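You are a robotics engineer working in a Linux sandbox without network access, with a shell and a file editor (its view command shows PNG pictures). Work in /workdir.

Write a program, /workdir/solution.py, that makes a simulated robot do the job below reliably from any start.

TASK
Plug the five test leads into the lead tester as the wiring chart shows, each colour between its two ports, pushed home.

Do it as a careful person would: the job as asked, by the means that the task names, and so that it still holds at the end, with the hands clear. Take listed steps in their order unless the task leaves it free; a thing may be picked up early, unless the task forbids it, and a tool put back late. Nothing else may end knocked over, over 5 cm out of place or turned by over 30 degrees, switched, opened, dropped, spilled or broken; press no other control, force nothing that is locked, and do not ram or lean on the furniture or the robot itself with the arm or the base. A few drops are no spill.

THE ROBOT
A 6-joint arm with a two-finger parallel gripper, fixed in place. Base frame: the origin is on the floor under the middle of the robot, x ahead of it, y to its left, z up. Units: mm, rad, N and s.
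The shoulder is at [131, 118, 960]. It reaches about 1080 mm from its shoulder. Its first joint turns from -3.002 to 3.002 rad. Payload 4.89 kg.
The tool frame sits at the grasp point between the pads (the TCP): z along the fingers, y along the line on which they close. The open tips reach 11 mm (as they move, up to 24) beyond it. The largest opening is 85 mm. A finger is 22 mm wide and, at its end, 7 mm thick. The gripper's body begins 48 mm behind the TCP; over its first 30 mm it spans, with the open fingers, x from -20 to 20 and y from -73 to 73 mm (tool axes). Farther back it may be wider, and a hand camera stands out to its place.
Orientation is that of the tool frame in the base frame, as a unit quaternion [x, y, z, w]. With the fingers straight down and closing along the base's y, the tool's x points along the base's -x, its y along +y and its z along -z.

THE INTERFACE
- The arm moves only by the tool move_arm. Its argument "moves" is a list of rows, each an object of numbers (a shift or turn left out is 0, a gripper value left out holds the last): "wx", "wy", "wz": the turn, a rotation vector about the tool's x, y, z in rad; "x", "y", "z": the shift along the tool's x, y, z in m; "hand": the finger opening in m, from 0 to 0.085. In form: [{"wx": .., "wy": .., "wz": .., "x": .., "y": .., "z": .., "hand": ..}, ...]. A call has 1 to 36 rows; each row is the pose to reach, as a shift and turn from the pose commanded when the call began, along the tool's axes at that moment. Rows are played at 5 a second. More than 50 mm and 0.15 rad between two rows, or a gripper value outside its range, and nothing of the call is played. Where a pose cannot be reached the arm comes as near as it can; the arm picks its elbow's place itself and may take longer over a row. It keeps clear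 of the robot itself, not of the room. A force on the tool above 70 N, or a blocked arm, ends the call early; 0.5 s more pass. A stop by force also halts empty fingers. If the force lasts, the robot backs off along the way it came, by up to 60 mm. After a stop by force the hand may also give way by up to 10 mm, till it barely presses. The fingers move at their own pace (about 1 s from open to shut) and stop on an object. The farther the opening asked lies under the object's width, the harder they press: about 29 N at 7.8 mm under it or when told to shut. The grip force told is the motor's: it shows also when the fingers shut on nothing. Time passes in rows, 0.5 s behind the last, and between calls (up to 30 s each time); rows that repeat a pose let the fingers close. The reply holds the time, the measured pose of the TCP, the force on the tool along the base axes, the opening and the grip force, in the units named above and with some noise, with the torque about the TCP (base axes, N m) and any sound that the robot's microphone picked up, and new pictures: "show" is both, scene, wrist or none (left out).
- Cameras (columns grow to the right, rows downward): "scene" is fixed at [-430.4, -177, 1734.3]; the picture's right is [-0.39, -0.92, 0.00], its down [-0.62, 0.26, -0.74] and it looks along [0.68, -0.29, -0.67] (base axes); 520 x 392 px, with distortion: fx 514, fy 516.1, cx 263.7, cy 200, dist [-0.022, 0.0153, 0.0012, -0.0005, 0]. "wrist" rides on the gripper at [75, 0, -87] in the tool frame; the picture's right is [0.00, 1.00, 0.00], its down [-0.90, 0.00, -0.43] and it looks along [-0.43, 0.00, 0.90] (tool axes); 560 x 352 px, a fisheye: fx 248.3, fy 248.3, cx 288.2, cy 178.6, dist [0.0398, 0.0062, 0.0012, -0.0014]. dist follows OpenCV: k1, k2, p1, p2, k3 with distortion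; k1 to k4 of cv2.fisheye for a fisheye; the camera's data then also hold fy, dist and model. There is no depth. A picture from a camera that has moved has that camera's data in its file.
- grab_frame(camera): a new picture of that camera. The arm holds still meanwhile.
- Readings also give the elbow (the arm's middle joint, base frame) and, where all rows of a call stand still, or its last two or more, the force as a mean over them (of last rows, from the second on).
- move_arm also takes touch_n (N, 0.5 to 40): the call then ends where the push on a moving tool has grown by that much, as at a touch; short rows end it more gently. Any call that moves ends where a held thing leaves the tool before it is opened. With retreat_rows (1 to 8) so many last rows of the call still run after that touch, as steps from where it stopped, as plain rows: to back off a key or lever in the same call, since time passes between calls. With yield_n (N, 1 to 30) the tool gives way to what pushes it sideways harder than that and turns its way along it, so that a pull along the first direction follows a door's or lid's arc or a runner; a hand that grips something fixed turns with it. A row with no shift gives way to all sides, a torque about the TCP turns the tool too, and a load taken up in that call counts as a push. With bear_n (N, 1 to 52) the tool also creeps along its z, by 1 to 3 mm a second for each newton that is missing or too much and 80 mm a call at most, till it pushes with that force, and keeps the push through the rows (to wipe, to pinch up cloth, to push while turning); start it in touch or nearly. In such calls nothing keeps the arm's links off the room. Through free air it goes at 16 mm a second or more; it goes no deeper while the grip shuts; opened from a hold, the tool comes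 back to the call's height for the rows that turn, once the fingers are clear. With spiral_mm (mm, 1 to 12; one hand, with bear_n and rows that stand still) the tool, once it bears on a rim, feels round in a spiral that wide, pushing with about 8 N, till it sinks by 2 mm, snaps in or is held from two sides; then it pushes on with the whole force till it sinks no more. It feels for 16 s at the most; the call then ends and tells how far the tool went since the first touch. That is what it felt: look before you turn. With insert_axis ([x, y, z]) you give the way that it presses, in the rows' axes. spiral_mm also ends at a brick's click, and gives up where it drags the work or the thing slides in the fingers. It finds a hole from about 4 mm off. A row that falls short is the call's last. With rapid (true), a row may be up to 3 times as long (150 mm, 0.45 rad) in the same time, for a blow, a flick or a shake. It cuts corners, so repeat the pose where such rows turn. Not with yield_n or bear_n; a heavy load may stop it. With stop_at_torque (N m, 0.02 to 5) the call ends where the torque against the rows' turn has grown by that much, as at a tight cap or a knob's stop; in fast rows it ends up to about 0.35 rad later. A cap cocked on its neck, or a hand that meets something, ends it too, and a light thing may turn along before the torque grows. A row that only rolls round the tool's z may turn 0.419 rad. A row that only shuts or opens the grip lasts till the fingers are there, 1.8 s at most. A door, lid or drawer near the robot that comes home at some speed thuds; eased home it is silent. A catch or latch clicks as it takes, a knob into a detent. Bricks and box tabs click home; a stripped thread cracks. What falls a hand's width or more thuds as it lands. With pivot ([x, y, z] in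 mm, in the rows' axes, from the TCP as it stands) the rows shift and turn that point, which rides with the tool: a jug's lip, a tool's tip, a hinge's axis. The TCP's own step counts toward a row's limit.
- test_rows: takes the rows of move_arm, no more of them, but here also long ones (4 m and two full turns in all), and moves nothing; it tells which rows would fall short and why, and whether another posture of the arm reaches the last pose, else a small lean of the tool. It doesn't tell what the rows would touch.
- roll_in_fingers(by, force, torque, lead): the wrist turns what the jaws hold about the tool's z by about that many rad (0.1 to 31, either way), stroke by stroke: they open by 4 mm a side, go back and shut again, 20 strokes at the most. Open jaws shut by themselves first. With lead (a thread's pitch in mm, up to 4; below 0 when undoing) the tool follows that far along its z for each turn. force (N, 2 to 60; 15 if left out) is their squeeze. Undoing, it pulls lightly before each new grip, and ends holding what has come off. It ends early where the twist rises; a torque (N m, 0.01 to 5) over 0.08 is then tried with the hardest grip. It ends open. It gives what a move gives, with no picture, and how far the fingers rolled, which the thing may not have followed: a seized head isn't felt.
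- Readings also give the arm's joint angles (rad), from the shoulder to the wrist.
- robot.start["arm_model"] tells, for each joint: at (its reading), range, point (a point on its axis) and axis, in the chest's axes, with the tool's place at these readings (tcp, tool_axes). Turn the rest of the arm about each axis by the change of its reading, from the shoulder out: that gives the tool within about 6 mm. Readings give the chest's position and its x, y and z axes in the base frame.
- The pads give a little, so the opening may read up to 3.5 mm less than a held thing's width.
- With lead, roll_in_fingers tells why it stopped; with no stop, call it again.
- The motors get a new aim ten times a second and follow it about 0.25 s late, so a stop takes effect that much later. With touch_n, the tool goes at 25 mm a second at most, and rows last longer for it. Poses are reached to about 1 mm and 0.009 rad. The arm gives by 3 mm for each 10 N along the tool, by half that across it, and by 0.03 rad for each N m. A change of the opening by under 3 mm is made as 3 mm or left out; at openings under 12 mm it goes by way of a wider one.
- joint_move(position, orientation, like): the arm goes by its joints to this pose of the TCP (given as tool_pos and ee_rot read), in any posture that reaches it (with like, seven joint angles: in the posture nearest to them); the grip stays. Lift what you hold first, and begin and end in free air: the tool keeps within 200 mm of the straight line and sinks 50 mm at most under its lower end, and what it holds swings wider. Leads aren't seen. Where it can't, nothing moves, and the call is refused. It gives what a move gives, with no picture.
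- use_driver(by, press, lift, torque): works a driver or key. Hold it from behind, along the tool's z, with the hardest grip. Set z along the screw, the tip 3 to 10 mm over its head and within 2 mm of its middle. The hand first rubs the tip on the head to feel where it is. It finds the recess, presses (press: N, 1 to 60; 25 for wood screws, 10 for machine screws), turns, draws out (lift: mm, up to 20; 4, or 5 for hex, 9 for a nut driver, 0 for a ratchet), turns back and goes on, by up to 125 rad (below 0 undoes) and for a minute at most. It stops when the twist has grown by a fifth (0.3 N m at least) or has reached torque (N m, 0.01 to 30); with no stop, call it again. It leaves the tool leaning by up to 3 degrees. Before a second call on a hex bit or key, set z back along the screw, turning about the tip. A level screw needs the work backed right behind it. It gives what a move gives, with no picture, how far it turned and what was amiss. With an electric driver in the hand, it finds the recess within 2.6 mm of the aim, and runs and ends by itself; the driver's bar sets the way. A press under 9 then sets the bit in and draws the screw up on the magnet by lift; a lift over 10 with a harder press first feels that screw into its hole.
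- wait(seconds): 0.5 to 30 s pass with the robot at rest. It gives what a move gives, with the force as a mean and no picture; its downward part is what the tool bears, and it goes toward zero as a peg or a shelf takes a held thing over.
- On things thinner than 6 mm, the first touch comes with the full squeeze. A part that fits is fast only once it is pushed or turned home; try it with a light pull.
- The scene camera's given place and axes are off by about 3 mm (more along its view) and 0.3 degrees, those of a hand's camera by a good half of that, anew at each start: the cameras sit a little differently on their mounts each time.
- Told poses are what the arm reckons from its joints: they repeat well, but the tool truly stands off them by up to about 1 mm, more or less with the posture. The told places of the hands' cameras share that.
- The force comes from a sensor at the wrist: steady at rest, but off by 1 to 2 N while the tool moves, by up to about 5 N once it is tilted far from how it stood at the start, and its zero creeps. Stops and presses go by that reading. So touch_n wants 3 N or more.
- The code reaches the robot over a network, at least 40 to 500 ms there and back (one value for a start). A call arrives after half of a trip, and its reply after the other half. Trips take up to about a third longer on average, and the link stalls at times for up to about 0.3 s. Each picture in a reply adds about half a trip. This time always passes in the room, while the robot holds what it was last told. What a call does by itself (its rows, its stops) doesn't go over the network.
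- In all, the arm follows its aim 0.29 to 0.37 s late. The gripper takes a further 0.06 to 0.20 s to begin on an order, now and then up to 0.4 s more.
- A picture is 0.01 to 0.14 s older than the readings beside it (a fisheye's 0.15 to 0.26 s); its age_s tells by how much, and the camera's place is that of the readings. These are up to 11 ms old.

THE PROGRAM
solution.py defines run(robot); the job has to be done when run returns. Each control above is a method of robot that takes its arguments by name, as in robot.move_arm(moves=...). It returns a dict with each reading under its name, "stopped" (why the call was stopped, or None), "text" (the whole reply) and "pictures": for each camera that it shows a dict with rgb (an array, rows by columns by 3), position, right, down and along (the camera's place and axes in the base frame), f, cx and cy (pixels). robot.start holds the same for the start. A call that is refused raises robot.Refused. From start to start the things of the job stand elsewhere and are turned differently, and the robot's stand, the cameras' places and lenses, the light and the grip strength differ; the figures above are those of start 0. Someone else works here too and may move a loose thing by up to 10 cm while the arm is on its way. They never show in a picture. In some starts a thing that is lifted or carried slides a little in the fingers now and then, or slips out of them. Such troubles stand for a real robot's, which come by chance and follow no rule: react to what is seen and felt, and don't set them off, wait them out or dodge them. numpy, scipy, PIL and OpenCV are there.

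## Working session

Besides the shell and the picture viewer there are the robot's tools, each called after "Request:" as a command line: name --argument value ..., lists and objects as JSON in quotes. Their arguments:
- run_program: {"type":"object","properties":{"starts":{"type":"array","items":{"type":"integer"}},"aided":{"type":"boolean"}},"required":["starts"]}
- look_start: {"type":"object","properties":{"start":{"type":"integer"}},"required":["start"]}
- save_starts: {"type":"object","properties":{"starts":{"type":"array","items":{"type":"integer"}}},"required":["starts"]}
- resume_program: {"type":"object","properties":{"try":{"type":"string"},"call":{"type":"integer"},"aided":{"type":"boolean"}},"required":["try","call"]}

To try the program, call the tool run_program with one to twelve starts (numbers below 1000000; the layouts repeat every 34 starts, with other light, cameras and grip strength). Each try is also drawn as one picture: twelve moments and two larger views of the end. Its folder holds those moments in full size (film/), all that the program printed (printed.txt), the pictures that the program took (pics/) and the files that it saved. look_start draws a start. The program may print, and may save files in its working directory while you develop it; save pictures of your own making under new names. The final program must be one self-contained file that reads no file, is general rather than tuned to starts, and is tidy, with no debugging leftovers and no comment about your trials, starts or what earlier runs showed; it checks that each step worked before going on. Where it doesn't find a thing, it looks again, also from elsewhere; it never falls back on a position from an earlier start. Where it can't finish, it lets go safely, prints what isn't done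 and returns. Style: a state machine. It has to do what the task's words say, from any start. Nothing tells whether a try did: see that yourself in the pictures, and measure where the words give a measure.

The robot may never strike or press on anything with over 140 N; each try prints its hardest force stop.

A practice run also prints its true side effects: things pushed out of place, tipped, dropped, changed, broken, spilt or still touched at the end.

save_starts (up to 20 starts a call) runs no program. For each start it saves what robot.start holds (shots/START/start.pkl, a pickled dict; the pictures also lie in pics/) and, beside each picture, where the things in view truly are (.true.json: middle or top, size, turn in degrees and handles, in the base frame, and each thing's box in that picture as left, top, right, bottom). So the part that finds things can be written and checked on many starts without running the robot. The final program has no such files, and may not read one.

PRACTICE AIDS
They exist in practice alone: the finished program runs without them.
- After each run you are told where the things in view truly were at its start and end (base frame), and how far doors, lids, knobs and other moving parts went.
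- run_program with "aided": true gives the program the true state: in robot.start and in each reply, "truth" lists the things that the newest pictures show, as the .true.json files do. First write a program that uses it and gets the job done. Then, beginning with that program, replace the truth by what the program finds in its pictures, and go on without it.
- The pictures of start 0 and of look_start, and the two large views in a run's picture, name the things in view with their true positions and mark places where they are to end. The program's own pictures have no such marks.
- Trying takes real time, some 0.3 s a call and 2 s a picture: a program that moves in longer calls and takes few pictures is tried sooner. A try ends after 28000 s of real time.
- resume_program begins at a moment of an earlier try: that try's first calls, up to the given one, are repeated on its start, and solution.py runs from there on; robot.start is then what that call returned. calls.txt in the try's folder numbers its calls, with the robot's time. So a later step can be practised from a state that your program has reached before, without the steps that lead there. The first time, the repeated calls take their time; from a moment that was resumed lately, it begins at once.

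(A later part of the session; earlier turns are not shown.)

View /workdir/tmp/m.png

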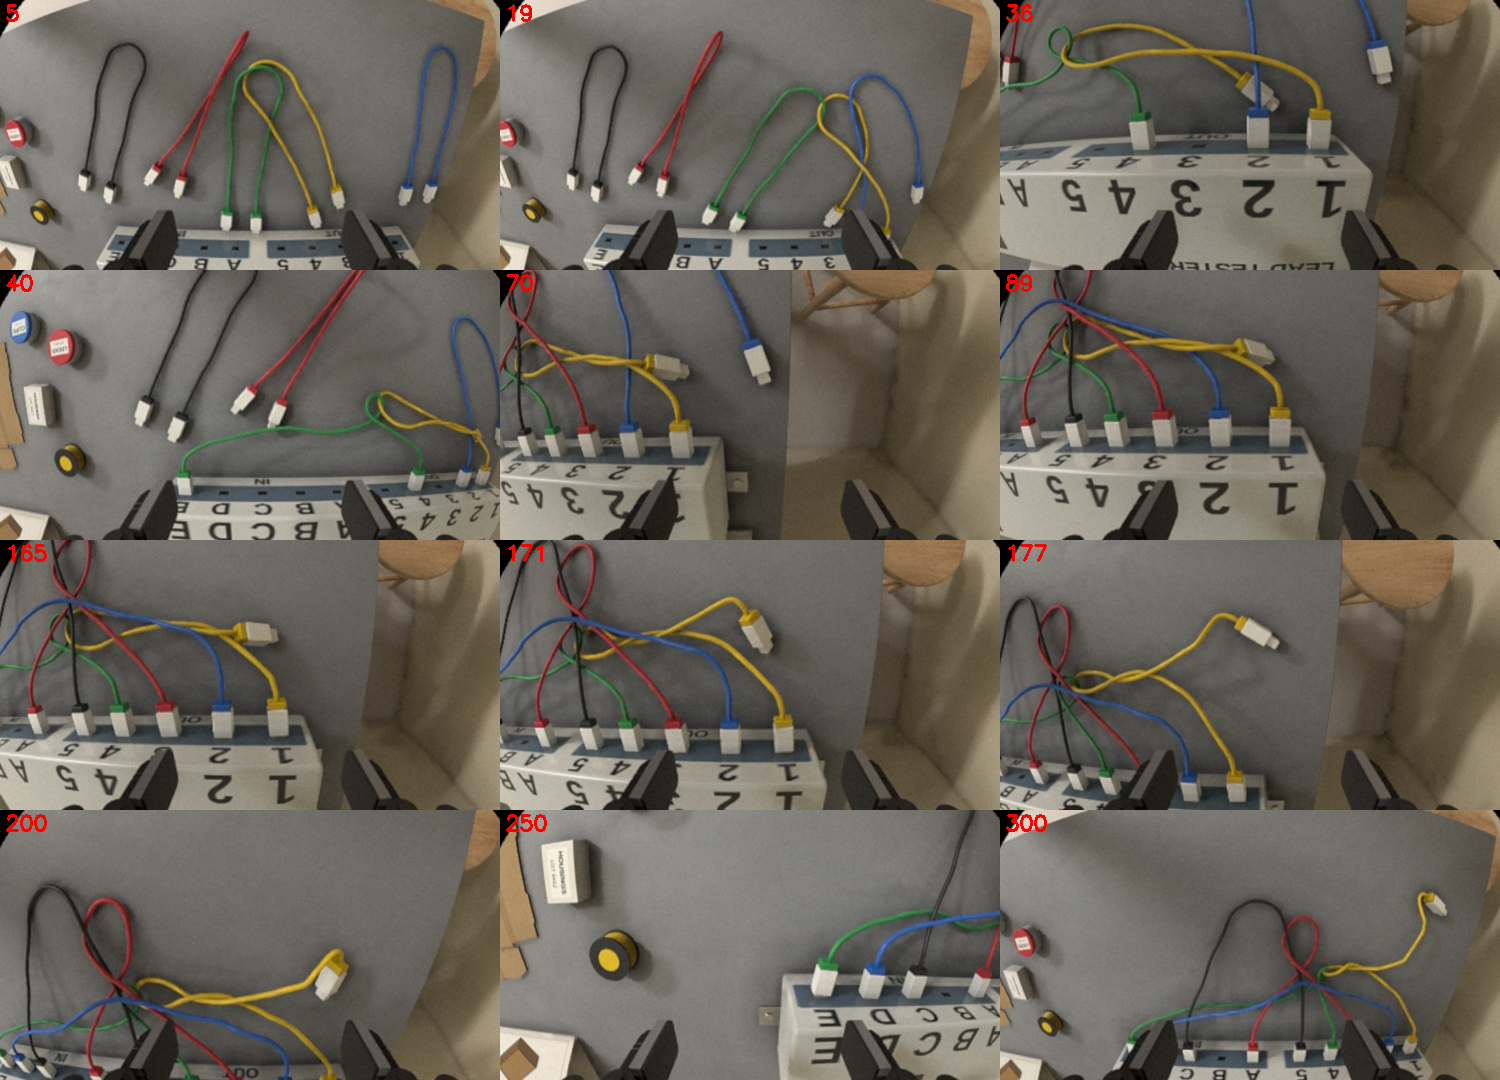

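```bash
cd /workdir/src; wc -l *.py; cat a_head.py; cat f_plan.py
```

```text
   217 a_head.py
    64 b_edges.py
   104 c_tester.py
   195 d_plugs.py
    69 dev.py
    52 e_cords.py
   301 f_plan.py
   102 g_arm.py
   400 h_job.py
  1435 sol.py
  2939 total
"""Plugs five test leads into the lead tester as its wiring chart shows.

Once the tester is found, all work is done in its frame: the origin lies on its face, midway
along the row of ports; x points out of the face, y from the digits to the letters, z up.
A plug's frame has x towards its cord and y across its wide side, so that a plug which is
home has the tester's axes. Lengths are in mm, angles in rad.
"""
import itertools
from collections import Counter
from dataclasses import dataclass, replace
from functools import cache, cached_property

import cv2
import numpy as np
from scipy.signal import find_peaks
from scipy.spatial import cKDTree
from scipy.spatial.transform import Rotation

COLOURS = ("yellow", "blue", "red", "green", "black")
PORT_NAMES = "12345ABCDE"
PORT_Y = np.array([-208., -164., -120., -76., -32., 32., 76., 120., 164., 208.])
TABLE = -40.0
LID = 42.0
TESTER_HALF_LENGTH = 233.0
TESTER_DEPTH = 96.0

# A plug's parts as (middle along x, half sizes).
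NOSE = (-13.75, (4.25, 5.0, 3.6))
BODY = (1.6, (11.1, 7.4, 5.6))
COLLAR = (15.3, (2.6, 6.55, 5.25))
NOSE_TIP = 18.5
COLLAR_END = 18.0
HOME = 9.5
CORD_LENGTH = 440.0

PAD = 11.0
FINGER_TIP = 24.0


# ---------------------------------------------------------------- geometry

class Pose:
    def __init__(self, p=(0, 0, 0), R=np.eye(3)):
        self.p = np.array(p, float)
        self.R = np.array(R, float)

    def __matmul__(self, other):
        return Pose(self.apply(other.p), self.R @ other.R)

    def inverse(self):
        return Pose(-self.p @ self.R, self.R.T)

    def apply(self, points):
        return np.asarray(points) @ self.R.T + self.p

    def local(self, points):
        return (np.asarray(points) - self.p) @ self.R

    def shifted(self, by):
        return Pose(self.p + by, self.R)

    def stepped(self, step):
        return self @ Pose(step[:3], turn(*step[3:]))

    def step_to(self, other):
        return np.r_[self.local(other.p), Rotation.from_matrix(self.R.T @ other.R).as_rotvec()]

    @property
    def heading(self):
        return np.arctan2(self.R[1, 0], self.R[0, 0])


def turn(x=0.0, y=0.0, z=0.0):
    return cv2.Rodrigues(np.array([x, y, z], float))[0]


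def hand_axes(heading=0.0, lean=0.0, roll=0.0):
    """Fingers down, the camera's side towards the heading and the hand leaning that way."""
    return turn(z=heading) @ turn(x=roll) @ turn(y=lean) @ np.diag([1.0, -1.0, -1.0])


def grid(*axes):
    return np.stack(np.meshgrid(*axes, indexing="ij"), -1)


def disc(size):
    return cv2.getStructuringElement(cv2.MORPH_ELLIPSE, (size, size))


def hand_underside(y, opening):
    """How far the gripper reaches along the tool's z, at each distance y from its middle."""
    tip = np.interp(opening, (28, 55, 85), (FINGER_TIP, 21, 11))
    out = np.abs(y) - opening / 2
    finger = np.interp(out, (7.5, 8.5, 12, 14, 32, 36, 58, 59),
                       (0, -9, -9, -38, -41, -60, -85, -999)) + tip
    return np.where(out < 0, -45.0, finger)


# ---------------------------------------------------------------- pictures

class View:
    """A picture with its camera, placed in a frame of choice."""

    def __init__(self, picture, frame=Pose(), tool=None, opening=85.0):
        self.picture = picture
        self.frame = frame
        self.opening = opening
        left, _, right = np.linalg.svd(
            np.column_stack([picture["right"], picture["down"], picture["along"]]))
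        self.camera = frame.inverse() @ Pose(picture["position"], left @ right)
        self.tool = tool and frame.inverse() @ tool

    def project(self, points):
        c, k = self.picture, self.picture["dist"]
        x, y, z = np.moveaxis(self.camera.local(points), -1, 0)
        if c["model"] == "fisheye":
            r = np.maximum(np.hypot(x, y), 1e-6)
            angle = np.arctan2(r, z)
            a2 = angle * angle
            scale = angle * (1 + a2 * (k[0] + a2 * (k[1] + a2 * (k[2] + a2 * k[3])))) / r
            u, v, seen = x * scale, y * scale, angle < 1.08
        else:
            seen = z > np.hypot(x, y)
            x, y = x / np.where(seen, z, np.inf), y / np.where(seen, z, np.inf)
            r2 = x * x + y * y
            scale = 1 + r2 * (k[0] + r2 * (k[1] + r2 * k[4]))
            u = x * scale + 2 * k[2] * x * y + k[3] * (r2 + 2 * x * x)
            v = y * scale + k[2] * (r2 + 2 * y * y) + 2 * k[3] * x * y
        u, v = c["cx"] + c["f"] * u, c["cy"] + c.get("fy", c["f"]) * v
        rows, columns = c["rgb"].shape[:2]
        seen &= (u > 2) & (u < columns - 3) & (v > 2) & (v < rows - 3)
        return np.stack([u, v], -1), seen

    def clear_of_hand(self, points, margin=3.0):
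        """Which points the gripper does not hide."""
        clear = np.ones(np.shape(points)[:-1], bool)
        if self.tool is None:
            return clear
        eye = self.tool.local(self.camera.p)
        ray = self.tool.local(points) - eye
        for x in (PAD + margin, 0.0, -PAD - margin):
            part = (x - eye[0]) / np.minimum(ray[..., 0], -1e-6)
            y, z = np.abs(eye[1] + part * ray[..., 1]), eye[2] + part * ray[..., 2]
            reach = np.maximum(hand_underside(y + margin, self.opening),
                               hand_underside(np.maximum(y - 3 * margin, 0), self.opening))
            clear &= (part > 1) | (z > reach + margin)
        return clear

    def read(self, image, points):
        """The image's values at these points, and where they are seen."""
        pixels, seen = self.project(points)
        return sample(image, pixels), seen & self.clear_of_hand(points)

    @cached_property
    def balanced(self):
        """The picture in units of its usual grey."""
        rgb = cv2.GaussianBlur(self.picture["rgb"].astype(np.float32), (0, 0), 0.6) + 4
        rows, columns = rgb.shape[:2]
        middle = rgb[:rows // 2:3, columns // 5:-columns // 5:3].reshape(-1, 3)
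        grey = middle.mean(1, keepdims=True)
        return rgb / (np.median(middle / grey, axis=0) * np.median(grey))

    @cached_property
    def channels(self):
        """Brightness, whiteness, and how much each pixel shows of each lead's colour."""
        grey = self.balanced.mean(2)
        plain = np.float32((np.ptp(self.balanced, axis=2) < 0.15) & (grey > 0.5) & (grey < 1.35))
        usual = ((cv2.GaussianBlur(plain * grey, (0, 0), 14) + 0.02)
                 / (cv2.GaussianBlur(plain, (0, 0), 14) + 0.02))
        red, green, blue = np.moveaxis(self.balanced, -1, 0) / usual
        return {
            "grey": grey / usual,
            "white": np.minimum(np.minimum(red, green), blue),
            "warm": 1.3 * red - 0.8 * blue,
            "yellow": np.minimum(red, green) - blue,
            "blue": blue - np.maximum(red, green),
            "red": red - 1.2 * np.maximum(green, blue) + 0.2 * blue,
            "green": 1.5 * (green - np.maximum(red, blue)),
            "black": 1 - np.maximum(np.maximum(red, green), blue),
        }

    @cached_property
    def open_pixels(self):
        """Where the hand's camera sees the room: 1 there, 0 on the gripper and outside the lens."""
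        c = self.picture
        rows, columns = c["rgb"].shape[:2]
        v, u = np.moveaxis(grid(np.arange(0, rows, 2) - c["cy"], np.arange(0, columns, 2) - c["cx"]), -1, 0) / c["f"]
        angle = np.hypot(u, v) / (1 + c["dist"][0] * (u * u + v * v))
        rays = np.stack([u, v, np.hypot(u, v) / np.tan(angle + 1e-9)], -1)
        rays /= np.linalg.norm(rays, axis=-1, keepdims=True) + 1e-9
        clear = self.clear_of_hand(self.camera.apply(300 * rays)) & (angle < 1.08)
        return cv2.resize(np.float32(clear), (columns, rows))

    @cached_property
    def cord_signs(self):
        """For each lead, how much a pixel speaks for (+) or against (-) the middle of its cord."""
        channels = self.channels
        pixels_per_mm = self.picture["f"] / (self.camera.p[2] - TABLE - 15)
        signs = {colour: np.clip(channels[colour] / np.maximum(0.3, 0.6 * channels["grey"]) * 1.4 - 0.4, 0, 1)
                 for colour in COLOURS[:4]}
        things = np.max([*signs.values(), np.clip((channels["white"] - 1.15) / 0.2, 0, 1)], axis=0)
        # A black cord is a thin dark line with a gleam along its middle; shadows are paler.
        light = np.where(things > 0.3, np.float32(1), np.minimum(1 - channels["black"], 1.1))
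        solid = cv2.morphologyEx(light, cv2.MORPH_OPEN, disc(2 * round(pixels_per_mm) + 1))
        ground = cv2.morphologyEx(solid, cv2.MORPH_CLOSE, disc(2 * round(6 * pixels_per_mm) + 1))
        signs["black"] = np.clip((0.88 - solid / ground) / 0.26, 0, 1)
        return {colour: cv2.GaussianBlur(np.maximum(sign, 0.35 * things) - 0.35, (0, 0), 1.2 * pixels_per_mm)
                * self.open_pixels for colour, sign in signs.items()}


def sample(image, pixels):
    flat = pixels.reshape(-1, 2).astype(np.float32)
    padded = np.pad(flat, ((0, -len(flat) % 256), (0, 0))).reshape(-1, 256, 2)
    values = cv2.remap(image, padded, None, cv2.INTER_LINEAR, borderMode=cv2.BORDER_REPLICATE)
    return values.reshape(-1, *image.shape[2:])[:len(flat)].reshape(pixels.shape[:-1] + image.shape[2:])


# ---------------------------------------------------------------- planning a grasp

def plug_points(pose):
    return pose.apply(np.vstack([grid(np.linspace(middle - half[0], middle + half[0], count),
                                      np.linspace(-half[1], half[1], 4), (-half[2], half[2])).reshape(-1, 3)
                                 for (middle, half), count in ((NOSE, 3), (BODY, 6), (COLLAR, 2))]))


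def tester_points():
    length = np.arange(-TESTER_HALF_LENGTH, TESTER_HALF_LENGTH + 1, 4)
    return np.vstack([grid([0], length, np.linspace(TABLE, LID, 9)).reshape(-1, 3),
                      grid(np.linspace(-TESTER_DEPTH, -6, 7), length, [LID]).reshape(-1, 3)])


def overlap(points, opening, grow):
    """How deep points, in the tool's frame, lie in the way of a gripper grown by a margin."""
    x, y, z = points.T
    out = np.abs(y) - opening / 2
    across = hand_underside(np.where(out < -grow, 0, opening / 2 + np.maximum(out - grow, 0)), opening)
    along = np.interp(np.abs(x) - grow, (11, 11.5, 15, 15.5, 21, 21.5, 48, 49),
                      (30, -10, -10, -45, -45, -78, -78, -999))
    camera = np.where((x > 40) & (x < 105) & (np.abs(y) < 35), -60, -999)
    return np.maximum(np.minimum(across, along), camera) - z


def priced(**choices):
    """Every combination of choices, cheapest first; each choice comes with what it costs."""
    combinations = itertools.product(*(choice.items() for choice in choices.values()))
    return sorted(((sum(cost for _, cost in combination), dict(zip(choices, (value for value, _ in combination))))
                   for combination in combinations), key=lambda option: option[0])


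# Grasps that can take a plug straight to its port, and those that only serve to lay it down afresh.
DIRECT_GRASPS = priced(
    behind={7.5: 0, 5.5: 0.5, 10.5: 0.4, 13: 1.3}, lean={0.22: 0, 0.35: 0.15, 0.05: 0.4, 0.5: 0.8},
    yaw={0: 0, -0.16: 0.6, 0.16: 0.6}, opening={27: 0, 23: 0.2, 20: 0.6, 36: 0.7},
    aside={0: 0, -3: 0.3, 3: 0.3}, clearance={2.0: 0, 5.0: 0.7})
PLUG_GRASPS = priced(
    behind={4: 0, -4: 0.3, 13: 0.3, -12: 0.9}, lean={0.22: 0, 0: 0.2, 0.5: 0.3},
    yaw={0: 0, -0.4: 0.8, 0.4: 0.8}, roll={0: 0, -0.25: 0.8, 0.25: 0.8},
    opening={27: 0, 21: 0.4, 38: 0.5}, clearance={2.0: 0, 5.0: 0.5})
CORD_GRASPS = priced(
    behind={length: 1.2 + length / 60 for length in (33, 43, 53, 68, 83, 98, 113, 133, 153, 178)},
    lean={0: 0, 0.25: 0.5, 0.5: 1}, yaw={0: 0, -0.5: 0.7, 0.5: 0.7}, roll={0: 0, -0.25: 1, 0.25: 1},
    opening={17: 0, 13: 0.3}, clearance={0.0: 0})
ENTRIES = np.array([(0, 0, 0)] + [(way * np.cos(side), way * np.sin(side), 0) for way in (7, 14, 21, 30)
                                  for side in np.arange(12) * np.pi / 6])


@dataclass
class Grasp:
    """Where the fingers shut. With an entry they first come down shut, that far beside `hover`,
    and move over and open there, so that raised cords stay outside the jaws."""
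    tool: Pose
    hover: Pose
    opening: float
    behind: float
    entry: np.ndarray = None
    direct: bool = False
    cost: float = 0.0

    @property
    def on_cord(self):
        return self.behind > 25


class GraspPlanner:
    """Weighs ways to take one plug among the tester, the other plugs and the cords."""

    def __init__(self, arm, plug, loose, seated, failed):
        self.arm, self.plug, self.failed = arm, plug, failed
        self.on_side = abs(plug.roll) > 0.7
        self.tilt = plug.roll - self.on_side * np.copysign(np.pi / 2, plug.roll)
        others = [other for other in loose if other is not plug]
        self.solid = np.vstack([tester_points()] + [plug_points(other.pose) for other in seated])
        self.solid = self.solid[np.abs(self.solid[:, 1] - plug.pose.p[1]) < 260]
        self.loose = np.vstack([np.zeros((0, 3))] + [plug_points(other.pose) for other in others])
        self.own = plug_points(plug.pose)

        own_cord = in_half_steps(plug.cord)
        cords = np.vstack([np.zeros((0, 3))] + [in_half_steps(other.cord) for other in others + seated
                                                if other.colour != plug.colour])
        for mate in others + seated:
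            if mate.colour == plug.colour:
                points = in_half_steps(mate.cord)
                cords = np.vstack([cords, points[cKDTree(own_cord).query(points)[0] > 5]])
        self.cords = np.vstack([own_cord, cords])
        self.behind = np.r_[COLLAR_END + np.arange(len(own_cord)) * CORD_STEP / 2, np.full(len(cords), np.inf)]

    def place(self, behind, lean, yaw, opening, clearance, roll=0.0, aside=0.0):
        """The grasp for these choices and how far the fingers' ends pass its point; None if there is none."""
        pose, cord = self.plug.pose, self.plug.cord
        if behind < 25:
            point, heading, top = pose.apply([behind, 0, 0]), pose.heading, self.own[:, 2].max()
            lean = np.clip(lean - np.arcsin(pose.R[2, 0]), -0.25, 0.52)
            roll += np.clip(self.tilt / 2, -0.12, 0.12)
        else:
            index = round((behind - COLLAR_END) / CORD_STEP)
            if index + 2 >= len(cord):
                return None, 0
            point, (ahead, left, _) = cord[index], cord[index + 2] - cord[index - 2]
            heading, top = np.arctan(left / (ahead + 1e-9)), cord[index - 2:index + 3, 2].max() + 3
        if abs(heading + yaw) > 2.2:
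            return None, 0
        axes = hand_axes(heading + yaw, lean, roll)
        corner = np.abs(axes[2, :2]) @ [PAD, opening / 2 + 7.5]
        beyond = min((point[2] - TABLE - clearance - corner) / -axes[2, 2], 7.0)
        tool = Pose(point + axes @ [0, aside, beyond - FINGER_TIP], axes)
        lowest = tool.apply([0, 0, FINGER_TIP])[2] - np.abs(axes[2, :2]) @ [PAD, 7.5]
        return Grasp(tool, tool.shifted(axes[:, 2] * (top + 2 - lowest) / axes[2, 2]), opening, behind), beyond

    def crowding(self, grasp):
        """What it costs to have the open fingers here, among plugs and low cords."""
        tool, opening = grasp.tool, grasp.opening

        def between(points):
            return (np.abs(points) < [PAD + 2, opening / 2, np.inf]).all(1) & (points[:, 2] < FINGER_TIP + 1.5)

        def hits(points, grow, depth=0.5):
            return overlap(points, opening, grow) > depth

        def share(flags):
            return min(flags.sum() / 3, 1)

        solid = tool.local(self.solid)
        if hits(solid, 3, -2).any() or between(solid).any():
            return np.inf
        loose = tool.local(self.loose)
        plugs = np.vstack([loose, tool.local(self.own)])
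        cost = 8 * hits(plugs, 0.5).any() + hits(plugs, 2).any() + 0.4 * hits(plugs, 3.5).any() + 8 * between(loose).any()

        cords = tool.local(self.cords)
        low = grasp.hover.local(self.cords)[:, 2] > FINGER_TIP - 3
        taken = np.abs(self.behind - max(grasp.behind, COLLAR_END)) < 25
        trapped = share(between(cords[low & ~taken]))
        if grasp.on_cord and trapped:
            return np.inf
        by_finger = np.abs(cords[:, 1]) < opening / 2 + 13
        return (cost + 6 * trapped + 2.5 * share(hits(cords[low], 1, -2)) + 0.6 * share(hits(cords[low], 3.5, -2.5))
                + 0.5 * share(hits(cords[~by_finger], 0, 8)))

    def way_in(self, grasp):
        """The best entry past raised cords and its cost; no entry if none is near."""
        cords = grasp.hover.local(self.cords)
        raised = ((cords[:, 2] < FINGER_TIP + 1) & (np.abs(cords[:, :2]) < 60).all(1)
                  & (np.abs(self.behind - max(grasp.behind, COLLAR_END)) >= 25))
        stiffness = np.interp(self.cords[raised, 0], (35, 70), (3, 1))
        cords, outer = cords[raised, :2], np.array([PAD + 2, grasp.opening / 2 + 12])
        if not (np.abs(cords) < outer + 2).all(1).any():
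            return None, 0
        entries = (ENTRIES @ grasp.hover.R)[:, None, :2]
        gaps = np.abs(cords - entries) - [PAD, 8.5]
        swept = ((cords > np.minimum(-outer, entries - [PAD, 8.5])) & (cords < np.maximum(outer, entries + [PAD, 8.5]))).all(2)
        pushed = np.take_along_axis(outer - cords * np.sign(cords - entries), gaps.argmax(2)[..., None], 2)[..., 0]
        costs = (np.interp(gaps.max(2).min(1), (1, 4, 8), (8, 1.5, 0)) + 0.03 * np.linalg.norm(ENTRIES, axis=1)
                 + 0.03 * (swept * pushed * stiffness).max(1))
        for index in np.argsort(costs)[:8]:
            first = grasp.hover.shifted(ENTRIES[index])
            if overlap(first.local(self.solid), 10, 3).max() < -2 and not (overlap(first.local(self.loose), 0, 2) > 0).any():
                return ENTRIES[index], 0.3 + costs[index]
        return None, np.inf

    def cheapest(self, options, limit, port=None):
        """The cheapest of these grasps under the limit, which can go home in the port if one is given."""
        best = None
        for cost, choices in options:
            if cost >= limit:
                break
            grasp, beyond = self.place(**choices)
            if not grasp:
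                continue
            tool = grasp.tool
            slack = min(self.arm.slack(tool), self.arm.slack(tool.shifted(-60 * tool.R[:, 2])))
            if port is not None:
                held = held_pose(tool, self.plug.pose)
                if not can_go_home(held, 1.5):
                    continue
                slack = min(slack, self.arm.slack((home_pose(port) @ held.inverse()).shifted([-10, 0, 0])))
            cost += np.interp(slack, (5, 6, 30), (99, 2, 0)) + np.interp(beyond, (-3, -2.5, 0.5), (99, 3, 0))
            cost += sum(4 * np.exp(-np.linalg.norm(tool.step_to(old) / [8, 8, 8, 0.4, 0.4, 0.4])) for old in self.failed)
            if cost < limit:
                cost += self.crowding(grasp)
            if cost < limit:
                grasp.entry, entry_cost = self.way_in(grasp)
                grasp.cost, grasp.direct = cost + entry_cost, port is not None
                if grasp.cost < limit:
                    limit, best = grasp.cost, grasp
        return best

    def direct(self, port, limit, most=None):
        return None if self.on_side or not self.plug.seen else self.cheapest(DIRECT_GRASPS[:most], limit, port)

    def best(self, port):
        """A grasp that goes straight to the port, unless it is much riskier than one that does not."""
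        best = self.direct(port, 7)
        limit = best.cost - 3.5 if best else 25
        for options in (PLUG_GRASPS if self.plug.seen else [], CORD_GRASPS):
            other = self.cheapest(options, limit)
            if other:
                best, limit = other, other.cost
        return best


def in_half_steps(cord):
    return np.insert(cord, np.arange(1, len(cord)), (cord[1:] + cord[:-1]) / 2, axis=0)


def held_pose(tool, plug):
    """The plug's pose in the tool's frame once the pads have centred and squared it."""
    inside = tool.inverse() @ plug
    lean = np.arctan2(-inside.R[2, 0], inside.R[0, 0])
    return Pose(inside.p * [1, 0, 1], hand_axes(0, lean).T)


def can_go_home(held, margin):
    """Whether the gripper stays off the tester with a plug, held like this, pushed home."""
    tool = Pose((HOME, 0, 0)) @ held.inverse()
    corners = tool.apply([(-PAD, 0, FINGER_TIP), (-15, 0, -10), (-15, 0, -40)])
    return corners[:, 0].min() > margin and -0.06 < np.arcsin(-tool.R[2, 0]) < 0.62


def free_spot(plug, behind, loose, seated):
    """A place on the table, near the plug but not where it is, with room for it and the hand that lays it."""
    spots = grid(np.arange(85, 290 - max(behind, 60), 8.), np.arange(-205, 236, 8.))
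    spots = spots.reshape(-1, 2)
    others = [other for other in loose + seated if other is not plug]
    things = [other.cord for other in others if other.colour != plug.colour] + [plug_points(other.pose) for other in others]
    tree = cKDTree(np.vstack(things + [[(0, 0, 0)]])[:, :2])
    room = np.min([tree.query(spots + [ahead, 0])[0] for ahead in (-10, 5, 20, behind)], axis=0)
    way = np.linalg.norm(spots - plug.pose.p[:2], axis=1)
    merit = np.minimum(room, 34) - 0.1 * way - 0.5 * np.maximum(35 - way, 0)
    for mate in seated:
        if mate.colour == plug.colour:
            merit -= np.maximum(np.linalg.norm(spots + [behind, 0] - mate.pose.p[:2], axis=1) + behind - 330, 0)
    return np.r_[spots[merit.argmax()], TABLE + 6]


# ---------------------------------------------------------------- planning the order

def likely_cord(port, other_end):
    """Roughly where a cord will lie, seen from above, between a port and the plug at its other end."""
    start, end = np.array([HOME + COLLAR_END, PORT_Y[port]]), other_end.apply([COLLAR_END, 0, 0])[:2]
    outward = np.array([1.0, 0.0]) + other_end.R[:2, 0] / 2
    part = np.linspace(0, 1, 50)[:, None]
    curves = start + part * (end - start) + np.arange(0, 240, 10)[:, None, None] * 4 * part * (1 - part) * outward / np.linalg.norm(outward)
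    lengths = np.linalg.norm(np.diff(curves, axis=1), axis=2).sum(1)
    return curves[np.abs(lengths - CORD_LENGTH + 35).argmin()]


def hindrance(plug, cord, ports, blur):
    """How much a cord, known to within `blur`, and the plugs in these ports are in the way of taking a plug."""
    x, y, _ = plug.pose.apply([7.5, 0, 0])
    nearest = np.linalg.norm(cord[:, :2] - [x, y], axis=1).min(initial=999)
    overhang = sum(np.interp(abs(y - PORT_Y[port]), (22, 48), (1, 0)) for port in ports)
    return 70 / (22 + blur) * np.exp(-(nearest / (22 + blur)) ** 2) + overhang * np.interp(x, (30, 65), (3, 0))


def next_move(loose, seated, wiring, cost_now):
    """The plug and port to begin with, so that cords come to lie on the waiting plugs as little as may be.

    `cost_now(plug, port)` tells what a move costs as things lie. A lead's state is the moves made with it.
    """
    filled = {port for port in range(len(PORT_Y)) for plug in seated if abs(plug.pose.p[1] - PORT_Y[port]) < 20}

    @cache
    def moves(colour, done):
        return [(index, port) for index, plug in enumerate(loose) for port in wiring[colour]
                if plug.colour == colour and port not in filled and all(index != i and port != p for i, p in done)]

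    @cache
    def in_the_way(colour, done, index):
        plug = loose[index]
        ports = [port for port in wiring[colour] if port in filled] + [port for _, port in done]
        if not done:
            cords = [other.cord for other in loose + seated if other.colour == colour and other is not plug]
            return hindrance(plug, np.vstack(cords + [np.zeros((0, 3))]), ports, 0)
        if len(ports) == 2:
            return hindrance(plug, likely_cord(ports[0], home_pose(ports[1])), ports, 15)
        mates = [other for k, other in enumerate(loose) if other.colour == colour and k != done[0][0]]
        if not mates:
            return hindrance(plug, np.zeros((0, 2)), ports, 0)
        cord = likely_cord(ports[0], mates[0].pose)
        if plug is mates[0]:
            dragged = max(np.linalg.norm(cord[0] - cord[-1]) - 120, 0)
            return hindrance(plug, cord[:25], ports, 15) + 0.007 * dragged
        return hindrance(plug, cord, ports, 20)

    def successors(state):
        return [(index, port, state[:k] + (done + ((index, port),),) + state[k + 1:])
                for k, done in enumerate(state) for index, port in moves(COLOURS[k], done)]

    @cache
    def to_go(state):
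        return min((sum(in_the_way(colour, done, index) for colour, done in zip(COLOURS, state)) + to_go(after)
                    for index, _, after in successors(state)), default=0)

    index, port, _ = min(successors(((),) * len(COLOURS)),
                         key=lambda move: cost_now(loose[move[0]], move[1]) + to_go(move[2]))
    return loose[index], port
```

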